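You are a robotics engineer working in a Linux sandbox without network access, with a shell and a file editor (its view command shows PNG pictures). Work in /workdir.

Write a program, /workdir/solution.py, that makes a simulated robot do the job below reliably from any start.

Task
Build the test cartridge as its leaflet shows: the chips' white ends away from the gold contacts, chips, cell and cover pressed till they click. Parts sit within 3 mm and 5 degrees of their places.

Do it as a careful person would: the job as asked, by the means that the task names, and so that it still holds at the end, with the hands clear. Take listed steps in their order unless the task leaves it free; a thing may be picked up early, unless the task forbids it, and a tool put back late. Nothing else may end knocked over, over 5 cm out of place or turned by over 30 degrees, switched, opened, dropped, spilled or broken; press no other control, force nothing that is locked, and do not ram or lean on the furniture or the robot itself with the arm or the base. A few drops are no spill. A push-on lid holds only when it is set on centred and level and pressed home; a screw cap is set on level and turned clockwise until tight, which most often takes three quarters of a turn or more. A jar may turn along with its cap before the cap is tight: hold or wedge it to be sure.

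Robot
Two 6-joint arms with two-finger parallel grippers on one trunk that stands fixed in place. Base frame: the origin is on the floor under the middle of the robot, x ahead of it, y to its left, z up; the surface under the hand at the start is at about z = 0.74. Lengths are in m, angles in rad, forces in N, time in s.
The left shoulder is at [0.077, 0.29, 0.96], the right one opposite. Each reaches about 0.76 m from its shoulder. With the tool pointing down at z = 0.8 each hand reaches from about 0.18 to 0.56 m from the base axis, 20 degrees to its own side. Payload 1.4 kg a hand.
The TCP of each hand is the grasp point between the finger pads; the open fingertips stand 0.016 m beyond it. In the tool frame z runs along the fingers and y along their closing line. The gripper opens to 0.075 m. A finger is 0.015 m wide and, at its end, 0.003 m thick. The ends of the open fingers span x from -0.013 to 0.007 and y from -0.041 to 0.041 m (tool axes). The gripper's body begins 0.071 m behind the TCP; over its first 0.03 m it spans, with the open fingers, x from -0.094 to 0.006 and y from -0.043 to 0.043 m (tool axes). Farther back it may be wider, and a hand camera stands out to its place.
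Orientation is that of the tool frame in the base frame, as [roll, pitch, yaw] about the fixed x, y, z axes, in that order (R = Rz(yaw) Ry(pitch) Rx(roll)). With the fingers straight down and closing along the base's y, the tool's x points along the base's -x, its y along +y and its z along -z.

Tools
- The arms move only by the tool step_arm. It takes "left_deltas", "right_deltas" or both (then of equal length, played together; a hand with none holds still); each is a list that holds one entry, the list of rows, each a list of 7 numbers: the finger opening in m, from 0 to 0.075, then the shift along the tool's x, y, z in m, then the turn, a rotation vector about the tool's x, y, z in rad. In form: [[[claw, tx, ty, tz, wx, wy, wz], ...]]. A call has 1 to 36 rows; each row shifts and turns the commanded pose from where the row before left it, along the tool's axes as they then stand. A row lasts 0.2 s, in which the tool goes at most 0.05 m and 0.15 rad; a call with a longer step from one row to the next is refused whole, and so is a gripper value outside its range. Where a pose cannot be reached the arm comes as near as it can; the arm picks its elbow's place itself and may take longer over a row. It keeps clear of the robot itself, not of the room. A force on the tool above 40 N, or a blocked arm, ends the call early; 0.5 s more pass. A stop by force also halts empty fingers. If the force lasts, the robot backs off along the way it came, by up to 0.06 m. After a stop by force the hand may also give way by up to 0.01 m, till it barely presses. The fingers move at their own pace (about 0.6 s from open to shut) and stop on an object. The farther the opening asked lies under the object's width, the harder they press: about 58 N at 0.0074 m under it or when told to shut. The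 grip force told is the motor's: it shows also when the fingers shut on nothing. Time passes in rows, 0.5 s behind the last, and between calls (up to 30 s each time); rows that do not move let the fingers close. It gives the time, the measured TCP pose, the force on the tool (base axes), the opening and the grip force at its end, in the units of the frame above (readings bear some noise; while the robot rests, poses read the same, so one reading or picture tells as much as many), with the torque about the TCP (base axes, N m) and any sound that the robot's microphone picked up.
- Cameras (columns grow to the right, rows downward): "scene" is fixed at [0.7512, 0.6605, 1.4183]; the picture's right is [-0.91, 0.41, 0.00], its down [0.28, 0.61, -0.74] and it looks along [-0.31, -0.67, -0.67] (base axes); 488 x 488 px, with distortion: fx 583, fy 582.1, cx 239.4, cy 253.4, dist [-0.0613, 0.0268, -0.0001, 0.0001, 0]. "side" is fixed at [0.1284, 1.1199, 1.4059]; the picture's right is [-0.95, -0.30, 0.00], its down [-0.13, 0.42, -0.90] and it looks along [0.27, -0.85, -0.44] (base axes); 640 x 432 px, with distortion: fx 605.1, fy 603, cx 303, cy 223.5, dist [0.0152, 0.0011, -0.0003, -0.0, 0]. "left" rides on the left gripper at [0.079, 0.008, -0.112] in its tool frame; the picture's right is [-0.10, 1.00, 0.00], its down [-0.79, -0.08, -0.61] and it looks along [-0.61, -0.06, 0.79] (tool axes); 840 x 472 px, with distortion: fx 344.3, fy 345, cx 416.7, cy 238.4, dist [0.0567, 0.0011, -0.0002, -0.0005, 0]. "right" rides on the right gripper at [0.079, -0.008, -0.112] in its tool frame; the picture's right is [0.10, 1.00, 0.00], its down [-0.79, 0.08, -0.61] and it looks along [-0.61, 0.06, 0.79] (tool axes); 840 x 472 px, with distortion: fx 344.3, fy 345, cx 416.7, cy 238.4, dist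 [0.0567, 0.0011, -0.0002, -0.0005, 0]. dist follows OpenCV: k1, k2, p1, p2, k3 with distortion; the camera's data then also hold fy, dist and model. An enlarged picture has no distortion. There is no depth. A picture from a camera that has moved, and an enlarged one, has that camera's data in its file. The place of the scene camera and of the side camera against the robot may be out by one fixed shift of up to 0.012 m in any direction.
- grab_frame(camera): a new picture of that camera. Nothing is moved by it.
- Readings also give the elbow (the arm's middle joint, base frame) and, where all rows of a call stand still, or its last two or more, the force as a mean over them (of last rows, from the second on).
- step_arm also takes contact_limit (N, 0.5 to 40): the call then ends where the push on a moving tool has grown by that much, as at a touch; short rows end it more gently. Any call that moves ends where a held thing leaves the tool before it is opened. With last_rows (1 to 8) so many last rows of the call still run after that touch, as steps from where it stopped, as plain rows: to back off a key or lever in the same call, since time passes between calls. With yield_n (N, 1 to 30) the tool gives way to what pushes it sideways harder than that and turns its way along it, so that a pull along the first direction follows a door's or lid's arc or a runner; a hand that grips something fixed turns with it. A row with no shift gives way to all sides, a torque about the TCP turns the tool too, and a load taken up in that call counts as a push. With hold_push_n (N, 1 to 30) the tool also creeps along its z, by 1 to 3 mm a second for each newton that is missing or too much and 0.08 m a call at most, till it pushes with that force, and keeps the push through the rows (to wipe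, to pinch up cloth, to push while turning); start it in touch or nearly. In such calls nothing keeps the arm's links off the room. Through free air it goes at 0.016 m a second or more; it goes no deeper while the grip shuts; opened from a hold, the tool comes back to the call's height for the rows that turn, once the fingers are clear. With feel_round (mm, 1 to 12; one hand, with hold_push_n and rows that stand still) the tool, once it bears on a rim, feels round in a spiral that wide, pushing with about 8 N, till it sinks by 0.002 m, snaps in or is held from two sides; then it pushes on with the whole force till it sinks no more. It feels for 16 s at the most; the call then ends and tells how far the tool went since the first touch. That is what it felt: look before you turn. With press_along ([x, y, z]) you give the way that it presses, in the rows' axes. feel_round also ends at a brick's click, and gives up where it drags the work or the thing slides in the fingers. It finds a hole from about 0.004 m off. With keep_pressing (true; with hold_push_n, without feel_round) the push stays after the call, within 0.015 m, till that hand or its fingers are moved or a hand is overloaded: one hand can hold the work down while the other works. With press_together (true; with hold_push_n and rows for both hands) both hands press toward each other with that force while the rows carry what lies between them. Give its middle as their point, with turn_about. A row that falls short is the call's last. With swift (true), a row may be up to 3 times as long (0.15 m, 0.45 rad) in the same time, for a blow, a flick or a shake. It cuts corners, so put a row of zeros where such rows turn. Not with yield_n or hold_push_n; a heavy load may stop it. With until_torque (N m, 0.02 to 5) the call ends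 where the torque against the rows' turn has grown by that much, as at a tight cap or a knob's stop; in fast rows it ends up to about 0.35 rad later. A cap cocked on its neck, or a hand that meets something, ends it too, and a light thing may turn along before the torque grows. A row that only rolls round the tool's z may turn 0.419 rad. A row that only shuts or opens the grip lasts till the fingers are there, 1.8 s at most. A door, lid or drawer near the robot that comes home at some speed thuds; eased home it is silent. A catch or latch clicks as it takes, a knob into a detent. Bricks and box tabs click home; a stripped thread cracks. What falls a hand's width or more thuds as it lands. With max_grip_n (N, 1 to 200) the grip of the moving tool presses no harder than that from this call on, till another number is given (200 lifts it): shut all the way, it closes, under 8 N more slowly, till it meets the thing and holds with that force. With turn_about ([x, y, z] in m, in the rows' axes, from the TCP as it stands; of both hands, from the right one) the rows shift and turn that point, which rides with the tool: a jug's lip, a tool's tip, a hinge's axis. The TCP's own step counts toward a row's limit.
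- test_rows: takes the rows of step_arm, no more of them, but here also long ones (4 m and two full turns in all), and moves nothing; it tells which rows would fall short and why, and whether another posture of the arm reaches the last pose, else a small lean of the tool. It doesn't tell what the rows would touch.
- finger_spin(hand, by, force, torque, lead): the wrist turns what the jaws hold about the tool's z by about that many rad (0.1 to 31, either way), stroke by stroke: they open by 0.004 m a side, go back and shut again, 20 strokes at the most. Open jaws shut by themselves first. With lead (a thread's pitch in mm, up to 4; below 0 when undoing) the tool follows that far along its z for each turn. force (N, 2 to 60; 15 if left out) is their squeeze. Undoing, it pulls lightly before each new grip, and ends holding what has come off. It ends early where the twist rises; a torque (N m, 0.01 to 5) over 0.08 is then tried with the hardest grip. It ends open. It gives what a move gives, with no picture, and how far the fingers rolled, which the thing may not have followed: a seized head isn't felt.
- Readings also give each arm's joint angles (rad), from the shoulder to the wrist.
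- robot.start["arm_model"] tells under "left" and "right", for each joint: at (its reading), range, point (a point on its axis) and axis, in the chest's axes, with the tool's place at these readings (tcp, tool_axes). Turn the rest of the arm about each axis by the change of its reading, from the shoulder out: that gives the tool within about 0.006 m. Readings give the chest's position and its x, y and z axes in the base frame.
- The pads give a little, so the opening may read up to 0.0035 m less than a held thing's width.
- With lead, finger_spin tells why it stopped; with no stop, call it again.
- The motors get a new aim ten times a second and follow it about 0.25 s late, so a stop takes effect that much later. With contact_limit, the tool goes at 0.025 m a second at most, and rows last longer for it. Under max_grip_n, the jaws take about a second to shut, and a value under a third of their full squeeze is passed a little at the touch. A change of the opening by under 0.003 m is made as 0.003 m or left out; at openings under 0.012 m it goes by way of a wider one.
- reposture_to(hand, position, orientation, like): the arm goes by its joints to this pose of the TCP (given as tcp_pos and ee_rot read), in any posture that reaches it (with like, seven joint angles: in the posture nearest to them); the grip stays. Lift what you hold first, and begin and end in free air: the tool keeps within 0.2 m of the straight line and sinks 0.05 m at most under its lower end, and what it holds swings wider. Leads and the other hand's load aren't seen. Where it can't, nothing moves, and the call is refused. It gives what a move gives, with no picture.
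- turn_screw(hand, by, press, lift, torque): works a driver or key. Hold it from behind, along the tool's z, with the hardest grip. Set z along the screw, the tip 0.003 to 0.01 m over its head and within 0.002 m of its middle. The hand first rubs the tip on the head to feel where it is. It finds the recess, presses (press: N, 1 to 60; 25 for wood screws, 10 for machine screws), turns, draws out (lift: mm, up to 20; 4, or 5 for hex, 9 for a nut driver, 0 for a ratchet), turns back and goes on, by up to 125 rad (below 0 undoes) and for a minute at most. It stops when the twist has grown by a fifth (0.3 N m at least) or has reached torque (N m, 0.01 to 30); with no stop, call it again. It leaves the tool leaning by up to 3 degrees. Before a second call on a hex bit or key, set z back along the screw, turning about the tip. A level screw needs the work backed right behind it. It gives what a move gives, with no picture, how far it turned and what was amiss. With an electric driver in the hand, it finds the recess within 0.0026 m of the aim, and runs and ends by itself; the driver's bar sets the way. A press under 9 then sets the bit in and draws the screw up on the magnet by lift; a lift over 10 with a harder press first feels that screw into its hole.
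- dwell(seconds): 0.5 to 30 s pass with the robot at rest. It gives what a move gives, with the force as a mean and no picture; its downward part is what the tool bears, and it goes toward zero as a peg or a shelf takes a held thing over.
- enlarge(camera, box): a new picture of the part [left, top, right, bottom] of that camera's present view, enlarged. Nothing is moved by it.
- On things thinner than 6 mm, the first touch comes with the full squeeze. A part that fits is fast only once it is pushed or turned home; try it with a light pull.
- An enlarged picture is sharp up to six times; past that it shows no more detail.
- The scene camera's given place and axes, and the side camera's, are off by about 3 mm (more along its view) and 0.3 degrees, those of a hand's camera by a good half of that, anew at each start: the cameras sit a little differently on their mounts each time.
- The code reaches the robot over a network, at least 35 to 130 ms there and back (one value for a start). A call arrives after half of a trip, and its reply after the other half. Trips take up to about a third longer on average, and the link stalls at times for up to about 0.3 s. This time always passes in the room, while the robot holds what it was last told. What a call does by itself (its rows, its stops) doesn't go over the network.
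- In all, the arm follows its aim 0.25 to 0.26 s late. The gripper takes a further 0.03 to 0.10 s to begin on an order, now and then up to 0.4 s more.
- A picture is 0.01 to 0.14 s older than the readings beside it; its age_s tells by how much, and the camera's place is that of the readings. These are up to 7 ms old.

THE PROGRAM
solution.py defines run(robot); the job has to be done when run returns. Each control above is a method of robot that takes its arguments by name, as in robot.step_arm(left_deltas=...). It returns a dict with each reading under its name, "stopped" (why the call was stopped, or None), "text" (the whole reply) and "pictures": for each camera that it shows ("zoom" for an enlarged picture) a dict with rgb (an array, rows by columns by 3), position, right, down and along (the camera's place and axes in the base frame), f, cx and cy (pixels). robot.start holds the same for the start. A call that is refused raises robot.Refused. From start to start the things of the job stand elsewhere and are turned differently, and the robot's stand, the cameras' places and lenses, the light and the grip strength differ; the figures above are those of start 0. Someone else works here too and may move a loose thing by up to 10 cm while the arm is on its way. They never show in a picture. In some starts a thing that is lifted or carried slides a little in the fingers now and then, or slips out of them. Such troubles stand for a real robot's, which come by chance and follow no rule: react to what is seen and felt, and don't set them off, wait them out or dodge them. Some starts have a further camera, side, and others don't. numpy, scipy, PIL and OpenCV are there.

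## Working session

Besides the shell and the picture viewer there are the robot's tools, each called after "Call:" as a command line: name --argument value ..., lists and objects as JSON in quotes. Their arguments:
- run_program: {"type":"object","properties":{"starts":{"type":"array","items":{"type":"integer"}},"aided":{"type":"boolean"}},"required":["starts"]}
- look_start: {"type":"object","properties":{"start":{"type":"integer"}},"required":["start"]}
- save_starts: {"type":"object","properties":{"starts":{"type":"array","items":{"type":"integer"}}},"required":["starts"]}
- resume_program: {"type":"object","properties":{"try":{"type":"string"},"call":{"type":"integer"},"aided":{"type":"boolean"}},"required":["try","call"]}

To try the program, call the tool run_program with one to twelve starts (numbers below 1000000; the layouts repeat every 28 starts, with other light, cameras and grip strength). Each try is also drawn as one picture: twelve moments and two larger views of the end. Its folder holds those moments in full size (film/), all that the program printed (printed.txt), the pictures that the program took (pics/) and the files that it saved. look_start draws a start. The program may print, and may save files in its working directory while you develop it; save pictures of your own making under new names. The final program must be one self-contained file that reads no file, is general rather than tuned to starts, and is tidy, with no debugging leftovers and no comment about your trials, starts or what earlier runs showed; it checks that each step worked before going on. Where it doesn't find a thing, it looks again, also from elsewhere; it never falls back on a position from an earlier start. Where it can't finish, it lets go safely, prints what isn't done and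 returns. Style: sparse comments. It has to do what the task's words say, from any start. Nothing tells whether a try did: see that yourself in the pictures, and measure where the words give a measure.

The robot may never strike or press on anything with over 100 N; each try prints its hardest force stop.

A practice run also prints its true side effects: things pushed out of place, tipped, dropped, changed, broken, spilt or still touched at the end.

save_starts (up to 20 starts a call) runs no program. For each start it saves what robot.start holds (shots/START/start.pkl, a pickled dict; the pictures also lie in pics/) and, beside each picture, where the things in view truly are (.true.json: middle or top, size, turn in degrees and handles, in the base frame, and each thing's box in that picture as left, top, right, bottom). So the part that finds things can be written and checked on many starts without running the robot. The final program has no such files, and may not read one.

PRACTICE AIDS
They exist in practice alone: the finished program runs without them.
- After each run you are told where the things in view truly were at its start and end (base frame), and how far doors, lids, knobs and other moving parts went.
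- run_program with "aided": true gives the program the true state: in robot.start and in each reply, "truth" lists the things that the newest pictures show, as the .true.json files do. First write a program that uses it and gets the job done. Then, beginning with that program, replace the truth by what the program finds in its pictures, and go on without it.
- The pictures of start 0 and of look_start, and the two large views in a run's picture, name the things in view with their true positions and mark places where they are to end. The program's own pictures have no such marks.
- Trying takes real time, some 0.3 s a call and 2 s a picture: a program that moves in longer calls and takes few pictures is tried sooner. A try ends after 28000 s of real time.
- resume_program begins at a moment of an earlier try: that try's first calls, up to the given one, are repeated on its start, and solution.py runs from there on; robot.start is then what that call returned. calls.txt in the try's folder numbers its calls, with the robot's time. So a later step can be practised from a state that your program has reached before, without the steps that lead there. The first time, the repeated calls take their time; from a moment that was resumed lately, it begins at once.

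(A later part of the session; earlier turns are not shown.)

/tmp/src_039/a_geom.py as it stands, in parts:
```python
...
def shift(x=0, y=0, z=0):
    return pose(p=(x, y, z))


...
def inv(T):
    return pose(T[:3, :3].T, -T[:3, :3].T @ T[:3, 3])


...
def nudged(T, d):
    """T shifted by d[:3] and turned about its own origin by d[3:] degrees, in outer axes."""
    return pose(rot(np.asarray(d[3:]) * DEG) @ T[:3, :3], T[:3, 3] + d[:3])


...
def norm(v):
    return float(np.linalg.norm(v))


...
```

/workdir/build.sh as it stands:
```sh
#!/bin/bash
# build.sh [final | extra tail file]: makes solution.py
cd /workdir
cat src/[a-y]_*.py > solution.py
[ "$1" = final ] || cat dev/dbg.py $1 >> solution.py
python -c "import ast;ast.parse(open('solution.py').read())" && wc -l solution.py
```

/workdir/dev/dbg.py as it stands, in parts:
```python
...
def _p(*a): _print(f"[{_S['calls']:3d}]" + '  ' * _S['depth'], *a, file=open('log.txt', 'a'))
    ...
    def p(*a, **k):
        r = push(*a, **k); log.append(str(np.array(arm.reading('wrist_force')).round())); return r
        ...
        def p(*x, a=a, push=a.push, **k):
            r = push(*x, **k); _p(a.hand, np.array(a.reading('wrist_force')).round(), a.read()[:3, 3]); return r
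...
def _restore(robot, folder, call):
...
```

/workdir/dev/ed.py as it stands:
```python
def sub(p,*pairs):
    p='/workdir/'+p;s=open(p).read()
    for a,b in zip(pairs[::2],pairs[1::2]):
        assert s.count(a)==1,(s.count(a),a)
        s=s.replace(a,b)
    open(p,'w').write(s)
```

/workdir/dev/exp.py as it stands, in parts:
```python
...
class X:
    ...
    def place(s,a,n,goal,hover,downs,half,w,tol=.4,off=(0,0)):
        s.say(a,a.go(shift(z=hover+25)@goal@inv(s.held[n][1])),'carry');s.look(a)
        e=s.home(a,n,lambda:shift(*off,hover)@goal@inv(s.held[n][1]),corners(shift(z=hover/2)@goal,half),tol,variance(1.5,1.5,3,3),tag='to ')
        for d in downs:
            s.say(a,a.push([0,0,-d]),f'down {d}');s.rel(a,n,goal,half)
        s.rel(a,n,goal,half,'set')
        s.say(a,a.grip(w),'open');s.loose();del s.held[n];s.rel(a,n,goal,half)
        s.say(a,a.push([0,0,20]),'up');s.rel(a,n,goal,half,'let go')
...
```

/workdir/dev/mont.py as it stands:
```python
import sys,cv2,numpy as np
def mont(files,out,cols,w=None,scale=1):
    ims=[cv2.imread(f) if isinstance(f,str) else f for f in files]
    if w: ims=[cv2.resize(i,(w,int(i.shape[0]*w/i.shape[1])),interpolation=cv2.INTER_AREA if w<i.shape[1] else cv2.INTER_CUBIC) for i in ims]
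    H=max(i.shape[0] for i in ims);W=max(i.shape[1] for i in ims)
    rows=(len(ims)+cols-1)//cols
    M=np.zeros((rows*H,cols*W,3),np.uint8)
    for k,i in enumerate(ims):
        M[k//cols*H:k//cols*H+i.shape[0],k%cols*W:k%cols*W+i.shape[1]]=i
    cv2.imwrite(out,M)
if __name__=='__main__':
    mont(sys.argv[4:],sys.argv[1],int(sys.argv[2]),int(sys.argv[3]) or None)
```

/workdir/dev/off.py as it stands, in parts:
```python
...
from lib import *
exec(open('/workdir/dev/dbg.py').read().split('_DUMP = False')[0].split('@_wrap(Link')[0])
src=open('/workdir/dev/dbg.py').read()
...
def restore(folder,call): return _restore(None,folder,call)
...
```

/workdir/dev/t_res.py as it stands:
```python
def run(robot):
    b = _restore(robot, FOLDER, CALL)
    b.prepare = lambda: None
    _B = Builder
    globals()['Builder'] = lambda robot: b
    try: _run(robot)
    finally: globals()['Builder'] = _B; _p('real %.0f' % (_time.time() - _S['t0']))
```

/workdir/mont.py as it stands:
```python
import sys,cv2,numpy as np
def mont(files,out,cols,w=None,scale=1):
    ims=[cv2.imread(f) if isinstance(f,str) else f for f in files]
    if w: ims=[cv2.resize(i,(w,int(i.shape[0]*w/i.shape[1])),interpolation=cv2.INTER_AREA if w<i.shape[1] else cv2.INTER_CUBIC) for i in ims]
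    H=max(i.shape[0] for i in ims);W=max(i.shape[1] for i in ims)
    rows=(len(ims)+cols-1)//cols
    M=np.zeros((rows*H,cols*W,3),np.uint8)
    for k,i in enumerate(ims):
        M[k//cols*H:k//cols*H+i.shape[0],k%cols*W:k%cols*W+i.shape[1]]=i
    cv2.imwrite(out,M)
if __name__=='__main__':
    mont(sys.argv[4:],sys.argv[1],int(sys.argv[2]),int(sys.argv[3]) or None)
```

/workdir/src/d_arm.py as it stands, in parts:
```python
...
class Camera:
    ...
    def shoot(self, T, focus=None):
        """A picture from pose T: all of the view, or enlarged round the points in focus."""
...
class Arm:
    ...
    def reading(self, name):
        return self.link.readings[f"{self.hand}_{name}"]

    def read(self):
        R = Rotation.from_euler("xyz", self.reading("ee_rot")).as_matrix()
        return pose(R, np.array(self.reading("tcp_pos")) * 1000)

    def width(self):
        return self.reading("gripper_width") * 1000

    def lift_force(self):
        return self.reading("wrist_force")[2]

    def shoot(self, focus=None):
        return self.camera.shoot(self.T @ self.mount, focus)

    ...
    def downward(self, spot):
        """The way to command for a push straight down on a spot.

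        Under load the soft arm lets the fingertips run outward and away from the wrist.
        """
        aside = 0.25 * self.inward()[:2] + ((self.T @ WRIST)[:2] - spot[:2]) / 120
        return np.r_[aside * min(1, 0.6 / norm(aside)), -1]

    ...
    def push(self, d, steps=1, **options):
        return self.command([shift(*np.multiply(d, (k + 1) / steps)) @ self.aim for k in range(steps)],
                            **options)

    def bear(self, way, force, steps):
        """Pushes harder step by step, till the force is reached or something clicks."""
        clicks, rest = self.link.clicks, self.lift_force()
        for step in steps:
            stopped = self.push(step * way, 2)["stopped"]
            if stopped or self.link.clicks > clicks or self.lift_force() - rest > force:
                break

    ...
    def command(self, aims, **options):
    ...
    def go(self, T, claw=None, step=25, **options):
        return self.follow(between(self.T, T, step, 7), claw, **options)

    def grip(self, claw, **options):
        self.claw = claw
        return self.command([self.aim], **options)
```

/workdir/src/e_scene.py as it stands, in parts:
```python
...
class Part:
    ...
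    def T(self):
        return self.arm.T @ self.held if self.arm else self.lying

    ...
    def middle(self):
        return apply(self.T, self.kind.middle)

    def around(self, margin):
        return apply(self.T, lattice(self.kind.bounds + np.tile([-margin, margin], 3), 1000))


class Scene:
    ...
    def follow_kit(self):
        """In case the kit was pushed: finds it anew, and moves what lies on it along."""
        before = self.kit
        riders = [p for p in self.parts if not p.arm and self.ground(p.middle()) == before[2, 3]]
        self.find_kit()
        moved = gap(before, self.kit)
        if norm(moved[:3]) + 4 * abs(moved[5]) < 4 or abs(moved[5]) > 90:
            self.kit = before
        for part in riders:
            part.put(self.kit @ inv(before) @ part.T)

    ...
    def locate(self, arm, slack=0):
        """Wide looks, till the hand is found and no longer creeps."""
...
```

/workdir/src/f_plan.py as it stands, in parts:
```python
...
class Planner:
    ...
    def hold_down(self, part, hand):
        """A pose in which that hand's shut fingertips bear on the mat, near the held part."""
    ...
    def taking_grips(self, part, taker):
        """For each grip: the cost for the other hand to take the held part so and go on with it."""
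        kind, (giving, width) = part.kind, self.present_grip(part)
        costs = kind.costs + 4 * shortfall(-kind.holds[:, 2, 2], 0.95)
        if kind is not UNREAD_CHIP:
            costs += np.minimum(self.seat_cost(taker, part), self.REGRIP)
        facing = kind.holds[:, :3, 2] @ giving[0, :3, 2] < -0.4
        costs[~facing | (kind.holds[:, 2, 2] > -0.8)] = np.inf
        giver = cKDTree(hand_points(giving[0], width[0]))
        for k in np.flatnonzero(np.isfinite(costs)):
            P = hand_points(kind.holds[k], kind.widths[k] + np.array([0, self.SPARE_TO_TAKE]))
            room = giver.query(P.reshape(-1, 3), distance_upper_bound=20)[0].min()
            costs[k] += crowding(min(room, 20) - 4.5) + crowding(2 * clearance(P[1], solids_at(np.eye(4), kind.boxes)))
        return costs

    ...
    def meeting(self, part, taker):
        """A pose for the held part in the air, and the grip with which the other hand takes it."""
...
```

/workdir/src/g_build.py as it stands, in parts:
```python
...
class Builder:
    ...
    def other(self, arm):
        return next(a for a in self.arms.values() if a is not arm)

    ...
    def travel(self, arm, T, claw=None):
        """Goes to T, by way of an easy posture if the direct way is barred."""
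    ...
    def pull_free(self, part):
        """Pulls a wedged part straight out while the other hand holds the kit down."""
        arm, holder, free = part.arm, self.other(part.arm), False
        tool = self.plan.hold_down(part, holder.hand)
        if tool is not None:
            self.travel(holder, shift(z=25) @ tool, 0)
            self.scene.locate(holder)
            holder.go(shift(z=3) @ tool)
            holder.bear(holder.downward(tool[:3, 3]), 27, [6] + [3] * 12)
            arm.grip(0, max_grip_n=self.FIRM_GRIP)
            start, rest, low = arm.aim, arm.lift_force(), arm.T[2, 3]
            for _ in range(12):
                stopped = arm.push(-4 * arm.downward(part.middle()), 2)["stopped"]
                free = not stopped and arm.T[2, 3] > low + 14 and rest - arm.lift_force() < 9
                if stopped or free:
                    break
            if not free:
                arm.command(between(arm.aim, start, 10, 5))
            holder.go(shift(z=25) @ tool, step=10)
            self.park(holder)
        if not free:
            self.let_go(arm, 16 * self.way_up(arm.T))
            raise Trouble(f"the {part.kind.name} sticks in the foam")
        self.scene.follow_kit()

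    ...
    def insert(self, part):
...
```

View /workdir/view/a.png

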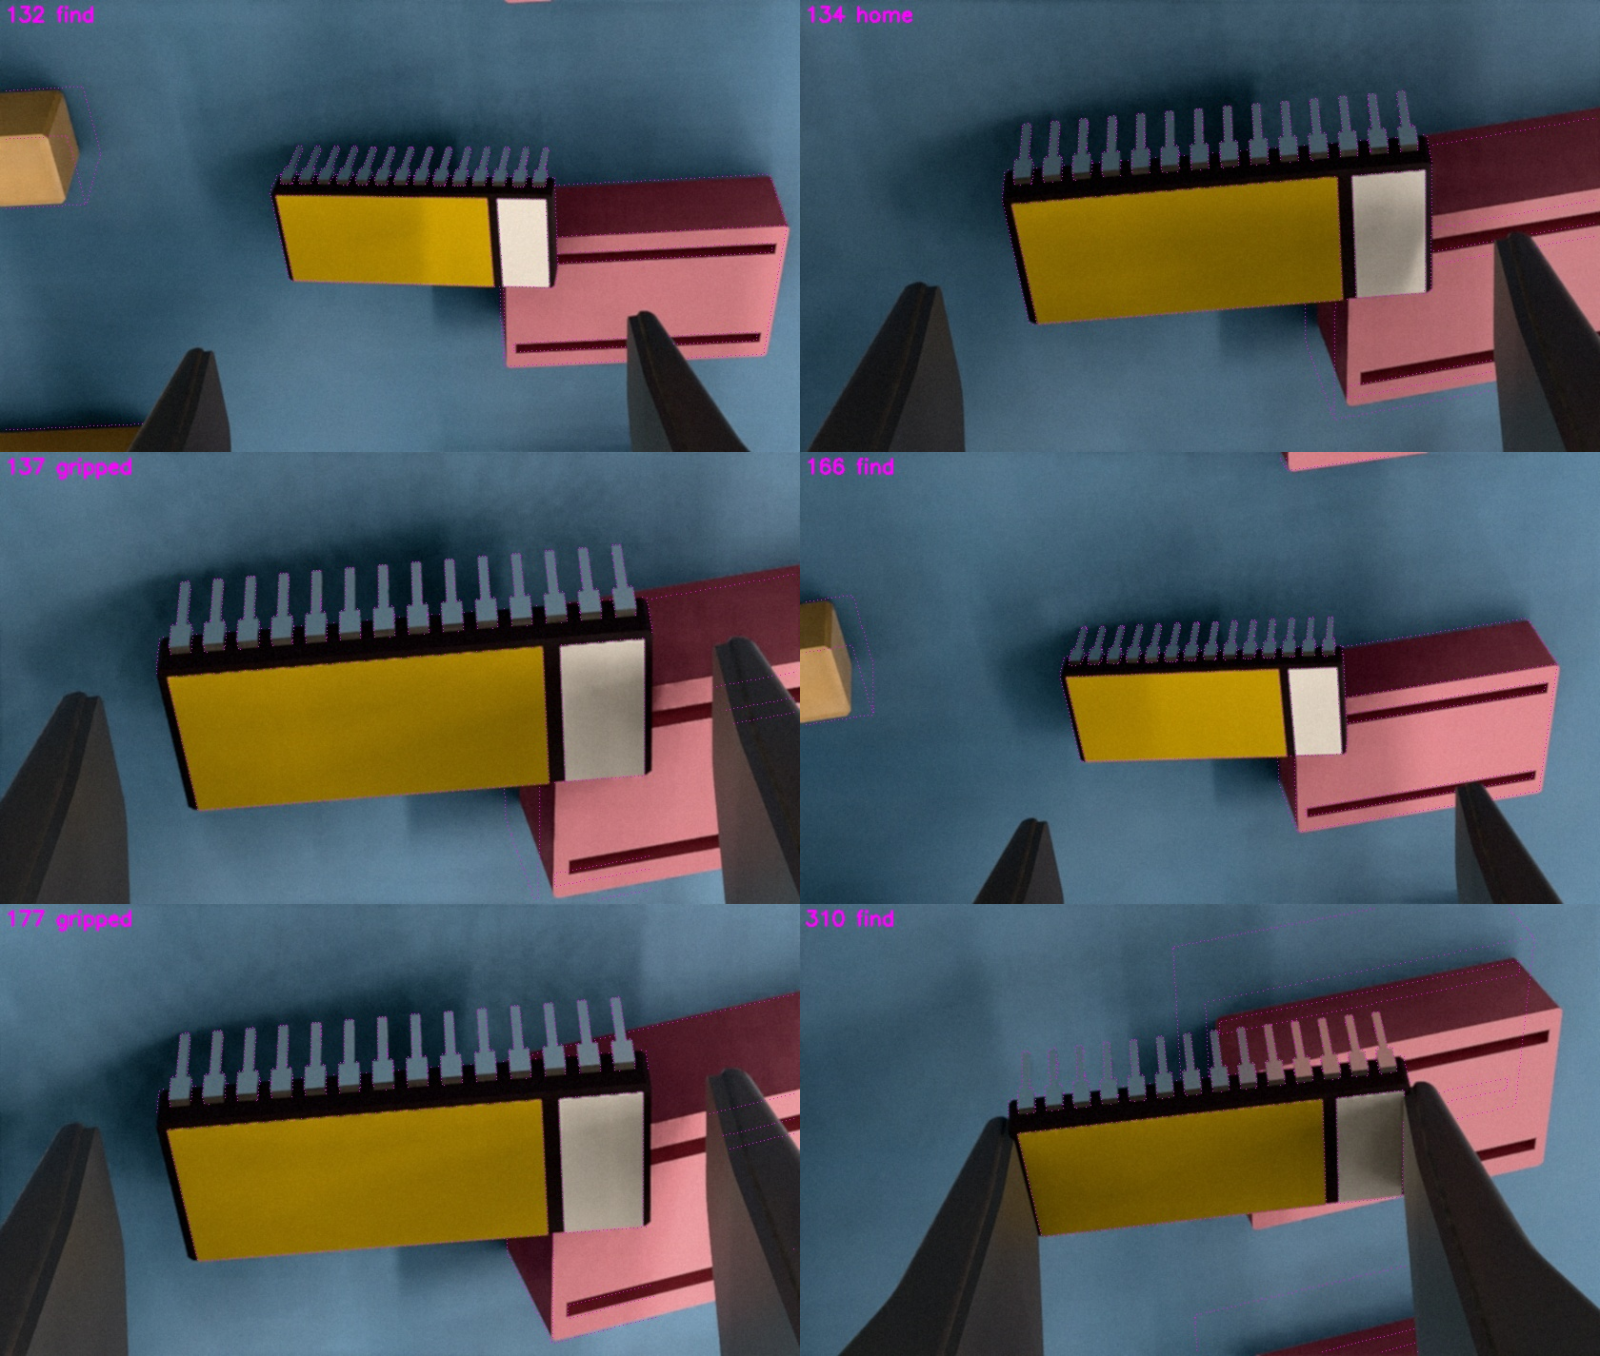

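```bash
cd /workdir && cat res.sh; cat > /tmp/e2.py <<'EOF'
import sys; sys.path.insert(0,'/workdir/dev')
from ed import sub
sub('src/e_scene.py','if norm(moved[:3]) + 4 * abs(moved[5]) < 4 or','if norm(moved[:3]) + 4 * abs(moved[5]) < 12 or')
EOF
python /tmp/e2.py
cat > /tmp/tail.py <<'EOF'
def run(robot):
    b = _restore(robot, '043_start47', 137); sc = b.scene
    part = next(p for p in sc.parts if p.arm); arm = part.arm; holder = b.other(arm)
    tool = b.plan.hold_down(part, holder.hand)
    b.travel(holder, shift(z=25) @ tool, 0)
    sc.locate(holder)
    holder.go(shift(z=3) @ tool)
    holder.bear(holder.downward(tool[:3, 3]), 27, [6] + [3] * 12)
    arm.grip(0, max_grip_n=200)
    _p('grip', arm.reading('grip_force'), arm.width())
    for step in (16, 8, 8, 8):
        r = arm.push(-step * arm.downward(part.middle()), 2)
        _p(np.array(arm.reading('wrist_force')), arm.read()[:3, 3], arm.width())
        if r['stopped']: break
    pic = arm.shoot(part.around(14)); cv2.imwrite('p.jpg', pic.rgb[:, :, ::-1])
EOF
./build.sh /tmp/tail.py;  sed -n '/PICK big chip/,/RECOVER t=3[3-9]/p' runs/043_start42/log.txt | cut -c1-190 | head -120
```

```text
#!/bin/bash
# res.sh folder call: builds a solution that goes on from a saved state
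cd /workdir; (echo "FOLDER, CALL = '$1', $2"; cat dev/t_res.py) > /tmp/tail.py; ./build.sh /tmp/tail.py
2282 solution.py
[164] PICK big chip [402.3  91.1 751.7] yaw -146 tilt 117 t=217 real=454
[164]   DISLODGE big chip [402.3  91.1 751.7] yaw -146 tilt 117 t=217 real=454
[171]     home 2 [0.1 2.1 1.6] [ 0.6 -0.3  0.7 -0.1  0.1 -0.1] look 0.87
[173] Trouble: the big chip could not be gripped where it lay
[173] RECOVER t=231 real=474
[176] kit [524.8  24.5 751. ] yaw -1 tilt 0 -0.6
[177] search left [347.4 105.  903.6] yaw -0 tilt 175
[179] FOUND big chip [389.  107.4 749.5] yaw -136 tilt 100
[179] identify program chip [394.9 104.  740. ] True (3.1s)
[179] PICK big chip [389.  107.4 749.5] yaw -136 tilt 100 t=243 real=491
[182]   close left w 36.5 [394.3 101.9 760. ] yaw -46 tilt 170
[186]   home 2 [0.5 0.2 3.4] [ 0.4  0.7 -1.4 -0.   0.3 -0. ] look 0.91
[189]   gripped 35.9 [-0.8  1.1 -0.9 -0.1  0.   0. ]
[191] HAND_OVER big chip [389.2 106.1 764.6] yaw -137 tilt 99 t=259 real=514
[191] Trouble: there is no way to turn the big chip over
[191] RECOVER t=259 real=514
[193]   SET_ASIDE big chip [389.8 105.8 783.5] yaw -137 tilt 99 t=261 real=517
[194]     TEXT stopped in row 17 (left hand): the force on the tool changed by as much as was asked; the commanded pose now lies on the row's line, as far along as the tool got
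[194]     STOP stopped in row 17 (left hand): the force on the tool changed by as much as was asked; the 
[197] kit [522.4  24.9 751. ] yaw -1 tilt 0 -0.6
[199] RESTATE
[199] search left [347.  101.6 903.1] yaw -0 tilt 175
[201] FOUND big chip [390.5 106.6 749.5] yaw -136 tilt 100
[201] identify program chip [397.8 103.1 740. ] True (2.7s)
[201] PICK big chip [390.5 106.6 749.5] yaw -136 tilt 100 t=272 real=537
[207]   close left w 36.5 [395.7 100.8 759.9] yaw -46 tilt 170
[211]   home 2 [1.7 1.5 2.2] [ 0.1  0.2  0.4 -0.4 -0.3  0.1] look 0.90
[214]   gripped 35.6 [ 0.  -0.4 -0.5 -0.2 -0.3  0.2]
[216] HAND_OVER big chip [388.5 104.6 763.8] yaw -137 tilt 100 t=291 real=565
[216] Trouble: there is no way to turn the big chip over
[216] RECOVER t=291 real=566
[218]   SET_ASIDE big chip [388.  104.7 782.3] yaw -137 tilt 100 t=293 real=568
[219]     TEXT stopped in row 17 (left hand): the force on the tool changed by as much as was asked; the commanded pose now lies on the row's line, as far along as the tool got
[219]     STOP stopped in row 17 (left hand): the force on the tool changed by as much as was asked; the 
[222] kit [521.9  25.  751. ] yaw -1 tilt 0 -0.6
[224] RESTATE
[224] search left [345.9 100.7 903. ] yaw -0 tilt 175
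[226] FOUND big chip [389.9 105.8 749.5] yaw -136 tilt 100
[226] identify program chip [397.1 102.4 740. ] True (2.7s)
[226] PICK big chip [389.9 105.8 749.5] yaw -136 tilt 100 t=304 real=586
[229]   close left w 36.5 [394.1 101.3 760.2] yaw -46 tilt 160
[233]   home 2 [1.4 1.7 1.6] [-0.2  0.4  0.3 -0.4 -0.2  0. ] look 0.89
[236]   gripped 35.9 [-0.2  0.5 -0.4 -0.2 -0.1  0.1]
[238] HAND_OVER big chip [387.8 103.5 763.3] yaw -136 tilt 99 t=320 real=607
[243]   look right wide [ 0.4  4.7 -3.6  0.3 -0.8 -1.1] 0.88 259
[246]   read True big chip -> program chip [  0.8   1.3  -1.8 -80.6 156.7 -33.4]
[246]   close right w 15.8 [374.4  37.7 837.1] yaw -42 tilt 110
[250]   home 2 [ 1.4 -2.8 -1.1] [ 0.4  1.1  0.   0.2 -0.   0. ] look 0.87
[253]   gripped 14.8 [ 0.7  1.1 -0.5  0.1 -0.1  0.1]
[257] LAY_DOWN program chip [367.   55.7 834.1] yaw -178 tilt 79 t=346 real=653
[259]   look right wide [ 2.1 -4.6 -0.6 -1.7 -0.2 -0.1] 0.79 394
[268] PICK program chip [378.8  58.9 740.2] yaw -46 tilt 0 t=361 real=678
[272]   close left w 36.5 [381.7  60.  764.1] yaw -135 tilt 160
[278]   home 3 [0.1 2.4 2.1] [ 1.1 -0.7 -0.2] [-0.3 -0.4  0.5 -0.1  0.2 -0.2] look 0.86
[281]   gripped 35.6 [ 0.  -0.7  0.3 -0.1  0.2 -0.1]
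[283] INSERT program chip [379.8  56.8 754.5] yaw -46 tilt 1 t=385 real=707
[290]   home 2 [1.2 1.7 2.1] [-0.3 -0.1 -0.1  0.3 -0.   0.1] look 0.84
[292]   misfit [0.4 4.9 0.2] [-0.3  0.1  4.9  0.1 -0.2 -0. ]
[294]   *** heard: snap
[295]   bear True [2. 0. 6.] [ 1.  0. 11.] grip 40 [512.2  70.9 787.3] yaw -91 tilt 160
[298] misfit [0.2 1.5 0.3] [-0.   0.2  1.5  0.1 -0.3  0.1]
[298] PICK logic chip [477.1 -99.8 758. ] yaw -1 tilt 0 t=400 real=740
[302]   close right w 26.4 [ 476.6 -104.3  780.7] yaw 89 tilt 150
[304]   home 1  [ 0.5  0.3  2.2 -0.3 -0.3  0. ] look 0.79
[307]   gripped 27.3 [ 0.1  1.  -1.2 -0.5  0.   0.2]
[309] INSERT logic chip [ 477.1 -102.4  770.8] yaw -1 tilt 1 t=418 real=763
[318]   home 3 [-0.8  0.2 -0.8] [ 0.8 -0.7  1.5] [ 0.  -0.2  0.4 -0.2 -0.2 -0.2] look 0.82
[320]   misfit [0.5 4.6 0.6] [ 0.5  0.   4.6  0.4 -0.4 -0.2]
[323]   *** heard: snap
[324]   bear True [3. 2. 5.] [ 3.  2. 10.] [ 2.  0. 11.] grip 40 [511.7   2.7 786.1] yaw 89 tilt 151
[327] misfit [0.7 0.2 0.6] [ 0.5  0.1  0.2  0.5 -0.3 -0.9]
[327] PICK coin cell [ 476.3 -169.7  761.4] yaw -1 tilt 1 t=438 real=815
[330]   close right w 24.6 [ 475.5 -173.1  779.4] yaw 90 tilt 154
[334]   home 2 [ 2.  -0.8  1.6] [-1.2  0.1 -0.5  0.1  0.2  0.1] look 0.83
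[337]   gripped 23.4 [-0.4 -0.3 -0.2 -0.   0.1  0.2]
[339] INSERT coin cell [ 473.8 -169.5  776.1] yaw 0 tilt 2 t=450 real=839
[346]   home 2 [-0.5  1.6  0.7] [ 0.1 -0.  -0.3  0.1  0.1  0.5] look 0.90
[348]   misfit [0.5 1.3 0.2] [0.4 0.1 1.3 0.2 0.  0.4]
[352]   *** heard: snap
[353]   bear True [-3. -2.  2.] [ 3.  1. 10.] [ 2.  1. 14.] [ 2.  1. 16.] grip 40 [513.1 -20.1 780.8] yaw 89 tilt 155
[356] misfit [1.1 1.  0.3] [ 0.  -1.   1.   0.3 -0.1  0.6]
[356] PICK cover [ 567.8 -159.5  752.5] yaw -0 tilt 0 t=469 real=886
[359]   find cover False [ 4.5  0.6 -0.3 -0.2  0.1  1.5] 0.03 10
[361]   find cover True [-26.4  44.7  -1.6  -0.2   0.4   1.5] 0.90 222
[361]   close right w 58.0 [ 541.7 -119.4  775.2] yaw 91 tilt 145
[365]   home 2 [1.2 0.3 1.8] [-0.6  0.7 -0.5  0.   0.3 -0. ] look 0.76
[368]   gripped 57.7 [ 0.3  0.4 -0.5 -0.3  0.1 -0.1]
[370] INSERT cover [ 541.3 -116.9  764.6] yaw 1 tilt 1 t=484 real=915
[371]   TEXT stopped in row 6 (right hand): the held thing left the tool; the commanded pose is now the measured one
[371]   STOP stopped in row 6 (right hand): the held thing left the tool; the commanded pose is now the
[371] Trouble: stopped in row 6 (right hand): the held thing left the tool; the commanded pose is now the measured one
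[371] RECOVER t=487 real=917
[375]   RESTATE
[376] kit [525.3  23.9 751. ] yaw -1 tilt 0 -0.6
[377] search right [457.7 -67.7 893.3] yaw 0 tilt 165
[379] find cover False [-2.3  0.8 -1.9  1.  -0.8  0.1] 0.18 139
[380] find cover False [-0.3 -0.3 -1.8  2.9 -0.3  0.8] 0.10 62
[381] FOUND cover [538.9 -98.7 752.4] yaw 1 tilt 1
[381] identify cover [536.1 -86.3 751. ] True (1.0s)
[381] PICK cover [538.9 -98.7 752.4] yaw 1 tilt 1 t=500 real=939
[384]   close right w 58.0 [ 538.7 -103.1  777.1] yaw 91 tilt 149
[390]   home 3 [-1.   0.8  1.8] [ 1.3  1.  -0.4] [ 0.  -0.   0.4  0.3  0.1  0.3] look 0.83
[393]   gripped 57.7 [-0.5 -0.3 -0.7 -0.   0.2  0. ]
[395] INSERT cover [538.  -98.9 768.2] yaw 1 tilt 1 t=521 real=968
[404]   home 3 [-1.7  1.   1.7] [-0.8 -1.1 -0.2] [ 0.6  0.2  0.   0.1 -0.1 -0.1] look 0.73
[406]   misfit [0.8 1.6 0.1] [ 0.6  0.   1.6  0.1 -0.1 -0.1]
[409]   *** heard: snap
[410]   bear True [-6. -3.  3.] [ 6.  2. 12.] [ 4.  1. 13.] grip 39 [508.2  20.  778.7] yaw 89 tilt 150
[413] misfit [0.5 0.5 0. ] [ 0.3  0.2  0.5  0.   0.  -0.1]
[413] RECOVER t=541 real=1009
[415] The cartridge is built.
[415] real 1015 {'step_arm': 553, 'enlarge': 205, 'grab_frame': 77} cpu 97
```

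Call:
resume_program --try "043_start47" --call 137

```text
start 47: the program ran to its end; ended at 224 s after 15 calls; force stops 0; side effects: tc kit is still touched; picture: runs/044_start47/film.png
truly, at the start (base frame, m): cartridge board middle [0.523, 0.205, 0.767], turned -90.0 degrees; program chip middle [0.381, 0.046, 0.756], turned -30.0 degrees; picture chip middle [0.46, 0.186, 0.764], turned 93.0 degrees; memory chip middle [0.385, 0.24, 0.756], turned 25.0 degrees; logic chip middle [0.43, -0.105, 0.763], turned -90.0 degrees; coin cell middle [0.43, -0.175, 0.763], turned -90.0 degrees; cartridge cover middle [0.535, -0.174, 0.761], turned 149.0 degrees; cartridge bottom shell middle [0.46, 0.02, 0.757], turned -90.0 degrees; cartridge kit board middle [0.475, 0.02, 0.751], turned -90.0 degrees; cartridge leaflet middle [0.715, 0.02, 0.873], turned -90.0 degrees
truly, at the end (base frame, m): cartridge board middle [0.463, 0.018, 0.762], turned -91.0 degrees; program chip middle [0.468, 0.063, 0.765], turned -91.0 degrees; picture chip middle [0.465, 0.186, 0.764], turned 93.0 degrees; memory chip middle [0.467, 0.017, 0.765], turned -91.0 degrees; logic chip middle [0.432, -0.105, 0.763], turned -91.0 degrees; coin cell middle [0.431, -0.175, 0.763], turned -91.0 degrees; cartridge cover middle [0.536, -0.176, 0.761], turned 149.0 degrees; cartridge bottom shell middle [0.463, 0.019, 0.757], turned -91.0 degrees; cartridge kit board middle [0.478, 0.019, 0.751], turned -91.0 degrees; cartridge leaflet middle [0.715, 0.02, 0.873], turned -90.0 degrees
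```

```bash
cd /workdir && cut -c1-170 runs/044_start47/log.txt; rm -f view/a.png; python mont.py view/a.png 1 840 runs/044_start47/p.jpg
```

```text
[148] grip 50.0 35.3
[149] [ 10.4  -2.  -16.6] [464.2 179.  782.2] 35.3
[150] [  1.7   0.3 -22.3] [469.1 178.3 786.7] 35.3
[151] TEXT stopped in row 2 (left hand): the held thing left the tool; the commanded pose is now the measured one
[151] STOP stopped in row 2 (left hand): the held thing left the tool; the commanded pose is now the 
[151] [1.1 0.7 0.5] [462.1 176.8 805.6] 0.0
```

```bash
cd /workdir && python - <<'EOF'
s=open('/tmp/tail.py').read()
s=s.replace("for step in (16, 8, 8, 8):\n        r = arm.push(-step * arm.downward(part.middle()), 2)",
"away = -part.T[:3, 0]\n    _p('away', away)\n    for step in [6] * 9:\n        r = arm.push(step * (away * 1.0 - 0.5 * arm.downward(part.middle())), 2)")
s=s.replace("arm.read()[:3, 3], arm.width())\n        if","arm.read()[:3, 3], arm.width(), 'holder', np.array(holder.reading('wrist_force')), holder.read()[:3, 3])\n        if")
open('/tmp/tail.py','w').write(s)
EOF
./build.sh /tmp/tail.py
```

```text
2284 solution.py
```

Call:
resume_program --try "043_start47" --call 137

```text
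start 47: the program ran to its end; ended at 230 s after 21 calls; force stops 0; side effects: tc kit is still touched; tc picture is still touched; picture: runs/045_start47/film.png
truly, at the start (base frame, m): cartridge board middle [0.523, 0.205, 0.767], turned -90.0 degrees; program chip middle [0.381, 0.046, 0.756], turned -30.0 degrees; picture chip middle [0.46, 0.186, 0.764], turned 93.0 degrees; memory chip middle [0.385, 0.24, 0.756], turned 25.0 degrees; logic chip middle [0.43, -0.105, 0.763], turned -90.0 degrees; coin cell middle [0.43, -0.175, 0.763], turned -90.0 degrees; cartridge cover middle [0.535, -0.174, 0.761], turned 149.0 degrees; cartridge bottom shell middle [0.46, 0.02, 0.757], turned -90.0 degrees; cartridge kit board middle [0.475, 0.02, 0.751], turned -90.0 degrees; cartridge leaflet middle [0.715, 0.02, 0.873], turned -90.0 degrees
truly, at the end (base frame, m): cartridge board middle [0.48, 0.013, 0.762], turned -94.0 degrees; program chip middle [0.488, 0.057, 0.765], turned -94.0 degrees; picture chip middle [0.504, 0.181, 0.772], turned 93.0 degrees; memory chip middle [0.484, 0.011, 0.765], turned -94.0 degrees; logic chip middle [0.442, -0.109, 0.763], turned -94.0 degrees; coin cell middle [0.436, -0.179, 0.763], turned -94.0 degrees; cartridge cover middle [0.541, -0.186, 0.761], turned 145.0 degrees; cartridge bottom shell middle [0.481, 0.013, 0.757], turned -94.0 degrees; cartridge kit board middle [0.496, 0.012, 0.751], turned -94.0 degrees; cartridge leaflet middle [0.715, 0.02, 0.873], turned -90.0 degrees; pen pot middle [0.87, 0.41, 0.789], turned 90.0 degrees
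```

```bash
cd /workdir && cut -c1-170 runs/045_start47/log.txt
```

```text
[148] grip 50.2 35.3
[148] away [ 1.   0.  -0.2]
[149] [-3.8  1.  -3.4] [464.2 180.8 778.2] 35.3 holder [-0.3 -1.3 28.6] [398.3 -41.  763.3]
[150] [-9.7  2.1 -5.7] [465.4 181.9 778.1] 35.3 holder [-0.1 -1.1 28.8] [398.3 -41.  763.3]
[151] [-10.    1.9  -8.2] [466.9 182.1 778. ] 35.3 holder [-0.8 -2.7 29.2] [398.3 -41.  763.3]
[152] [-15.5   2.4 -11. ] [468.7 182.  778.3] 35.3 holder [-0.9 -1.6 29.1] [398.7 -41.  763.3]
[153] [-13.7   2.  -12.6] [475.4 181.3 779.7] 35.3 holder [-1.4 -2.4 28.8] [401.5 -40.8 763.2]
[154] [-16.    1.6 -12.8] [482.7 180.2 780.7] 35.3 holder [ 0.2 -3.3 27.6] [404.4 -41.  763.1]
[155] [-13.8   0.6 -11.5] [489.1 179.2 781.3] 35.3 holder [-0.4 -3.3 28.6] [407.1 -41.2 763. ]
[156] [-10.8   0.2 -14. ] [497.1 178.1 783.2] 35.3 holder [ 0.7 -3.4 28.4] [410.3 -41.5 763.1]
[157] [ 2.1 -0.6 -2.9] [509.  178.  790.5] 35.3 holder [ 1.2 -2.5 28. ] [412.  -41.4 763.3]
```

```bash
cd /workdir && cat > /tmp/tail.py <<'EOF'
def run(robot):
    b = _restore(robot, '043_start47', 137); sc = b.scene
    part = next(p for p in sc.parts if p.arm); arm = part.arm; holder = b.other(arm)
    tool = b.plan.hold_down(part, holder.hand)
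    b.travel(holder, shift(z=25) @ tool, 0)
    sc.locate(holder)
    holder.go(shift(z=3) @ tool)
    holder.bear(holder.downward(tool[:3, 3]), 27, [6] + [3] * 12)
    arm.grip(0, max_grip_n=200)
    _p('grip', arm.reading('grip_force'), arm.width())
    rest, low = arm.lift_force(), arm.T[2, 3]
    for k in range(14):
        pull = rest - arm.lift_force()
        aim = shift(*-(8 if k == 0 else 3 if pull < 12 else 0) * arm.downward(part.middle())) @ arm.aim
        rocked = [nudged(aim, np.r_[0, 0, 0, a * part.T[:3, 1]]) for a in (7, 0, -7, 0, 7, 0, -7, 0)]
        r = arm.command(rocked)
        _p(np.array(arm.reading('wrist_force')), arm.read()[:3, 3], arm.width(), 'holder', np.array(holder.reading('wrist_force')), holder.read()[:3, 3])
        if r['stopped'] or arm.T[2, 3] > low + 14: break
    pic = arm.shoot(part.around(14)); cv2.imwrite('p.jpg', pic.rgb[:, :, ::-1])
EOF
./build.sh /tmp/tail.py
```

```text
2286 solution.py
```

Call:
resume_program --try "043_start47" --call 137

```text
start 47: the program ran to its end; ended at 238 s after 16 calls; force stops 0; side effects: tc kit is still touched; tc picture is still touched; picture: runs/046_start47/film.png
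truly, at the start (base frame, m): cartridge board middle [0.523, 0.205, 0.767], turned -90.0 degrees; program chip middle [0.381, 0.046, 0.756], turned -30.0 degrees; picture chip middle [0.46, 0.186, 0.764], turned 93.0 degrees; memory chip middle [0.385, 0.24, 0.756], turned 25.0 degrees; logic chip middle [0.43, -0.105, 0.763], turned -90.0 degrees; coin cell middle [0.43, -0.175, 0.763], turned -90.0 degrees; cartridge cover middle [0.535, -0.174, 0.761], turned 149.0 degrees; cartridge bottom shell middle [0.46, 0.02, 0.757], turned -90.0 degrees; cartridge kit board middle [0.475, 0.02, 0.751], turned -90.0 degrees; cartridge leaflet middle [0.715, 0.02, 0.873], turned -90.0 degrees
truly, at the end (base frame, m): cartridge board middle [0.46, 0.019, 0.762], turned -90.0 degrees; program chip middle [0.464, 0.064, 0.765], turned -90.0 degrees; picture chip middle [0.457, 0.184, 0.776], turned 93.0 degrees; memory chip middle [0.464, 0.018, 0.765], turned -90.0 degrees; logic chip middle [0.43, -0.105, 0.763], turned -90.0 degrees; coin cell middle [0.43, -0.175, 0.763], turned -90.0 degrees; cartridge cover middle [0.535, -0.174, 0.761], turned 149.0 degrees; cartridge bottom shell middle [0.46, 0.02, 0.757], turned -90.0 degrees; cartridge kit board middle [0.475, 0.02, 0.751], turned -90.0 degrees; cartridge leaflet middle [0.715, 0.02, 0.873], turned -90.0 degrees
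```

```bash
cd /workdir && cut -c1-170 runs/046_start47/log.txt
```

```text
[148] grip 50.1 35.3
[149] [ 6.8 -1.  -4.9] [463.7 180.  781.2] 35.3 holder [-0.1 -0.7 28.7] [399.4 -40.9 763.7]
[150] [ 8.1 -0.9 -8.3] [464.3 179.8 783.6] 35.3 holder [-0.5 -2.4 28.5] [399.4 -40.8 763.7]
[151] [ 7.  -2.  -1.4] [461.7 177.7 790.5] 35.3 holder [-0.9 -3.7 29.2] [399.5 -40.6 763.8]
[152] [ 5.9 -1.5 -2.3] [461.  177.3 794.2] 35.3 holder [-0.7 -2.2 29.3] [399.5 -40.6 763.8]
```

```bash
cd /workdir && cat > /tmp/e3.py <<'EOF'
import sys; sys.path.insert(0,'/workdir/dev')
from ed import sub
sub('src/g_build.py',
'''        """Pulls a wedged part straight out while the other hand holds the kit down."""''',
'''        """Rocks a wedged part out under a light pull while the other hand holds the kit down."""''',
'''            for _ in range(12):
                stopped = arm.push(-4 * arm.downward(part.middle()), 2)["stopped"]
                free = not stopped and arm.T[2, 3] > low + 14 and rest - arm.lift_force() < 9
''','''            for _ in range(16):
                rise = 5 * (rest - arm.lift_force() < 10)
                aim = shift(*-rise * arm.downward(part.middle())) @ arm.aim
                stopped = arm.command([nudged(aim, np.r_[0, 0, 0, angle * part.T[:3, 1]])
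                                       for angle in (7, 0, -7, 0) * 2])["stopped"]
                free = not stopped and arm.T[2, 3] > low + 14 and rest - arm.lift_force() < 7
''')
EOF
python /tmp/e3.py; sed -i 's/giving\[0, :3, 2\] < -0.4/giving[0, :3, 2] < FACING/' src/f_plan.py; ./build.sh; cat dev/lib.py | head -20; cat > /tmp/t.py <<'EOF'
import sys,time; sys.path.insert(0,'/workdir/dev')
from off import *
out=sys.stdout.write
G=Planner.meeting.__globals__
for call in (191,216,238):
  for f in (-0.4,-0.2,0.1):
    G['FACING']=f
    b=restore('043_start42',call)
    part=next(p for p in b.scene.parts if p.arm)
    t=time.time();c=b.plan.taking_grips(part,b.other(part.arm).hand);place,k=b.plan.meeting(part,b.other(part.arm).hand)
    out(f'{call} {f} z {inv(part.held)[2,2]:.2f} grips {np.isfinite(c).sum()} min {c.min():.1f} -> {None if place is None else (place[:3,3],c[k],part.kind.widths[k])} {time.time()-t:.1f}s\n')
EOF
cd /tmp && python t.py
```

```text
2270 solution.py
import sys,os,pickle,json,glob,time
sys.path.insert(0,'/workdir/dev')
for f in sorted(glob.glob('/workdir/src/[a-y]_*.py')): exec(compile(open(f).read(),f,'exec'))
from mont import mont
np.set_printoptions(precision=2,suppress=True,linewidth=170)
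def readpose(s,h): return pose(Rotation.from_euler('xyz',s[h+'_ee_rot']).as_matrix(),np.array(s[h+'_tcp_pos'])*1000)
def overlay(pic,bodies,count=None,scale=1):
    d=Drawing(pic,bodies);e=d.outline(count or len(bodies),4)
    im=cv2.resize(pic.rgb[:,:,::-1],None,fx=scale,fy=scale).copy()
    for u,v in np.rint((e['uv']+.5)*scale-.5).astype(int): im[v,u]=(255,0,255)
    return im,np.clip(d.rgb[:,:,::-1],0,255).astype('u1')
def show(ims,cols=2,w=None): mont(ims,'/workdir/view/a.png',cols,w)
class Spy:
    "records every call and reply"
    def __init__(s,robot): s.robot=robot;s.start=robot.start;s.Refused=robot.Refused;s.log=[('start',{},robot.start)]
    def __getattr__(s,name):
        def call(**kw):
            r=getattr(s.robot,name)(**kw);s.log.append((name,kw,r));return r
        return call
    def note(s,tag,**kw): s.log.append(('note',dict(tag=tag,**kw),{}))
191 -0.4 z 0.33 grips 0 min inf -> None 0.2s
191 -0.2 z 0.33 grips 168 min 0.4 -> (array([367.75,  54.36, 835.04]), np.float64(0.4401472297584459), np.float64(15.8)) 0.5s
191 0.1 z 0.33 grips 168 min 0.4 -> (array([367.75,  54.36, 835.04]), np.float64(0.4401472297584459), np.float64(15.8)) 0.6s
216 -0.4 z 0.35 grips 0 min inf -> None 0.2s
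216 -0.2 z 0.35 grips 126 min 0.6 -> (array([316.31,  52.66, 808.93]), np.float64(0.6002928443739692), np.float64(15.8)) 0.5s
216 0.1 z 0.35 grips 126 min 0.6 -> (array([316.31,  52.66, 808.93]), np.float64(0.6002928443739692), np.float64(15.8)) 0.6s
238 -0.4 z 0.50 grips 188 min 0.3 -> (array([367.75,  54.36, 835.04]), np.float64(0.341057616008684), np.float64(15.8)) 0.5s
238 -0.2 z 0.50 grips 188 min 0.3 -> (array([367.75,  54.36, 835.04]), np.float64(0.341057616008684), np.float64(15.8)) 0.6s
238 0.1 z 0.50 grips 188 min 0.3 -> (array([367.75,  54.36, 835.04]), np.float64(0.341057616008684), np.float64(15.8)) 0.5s
```

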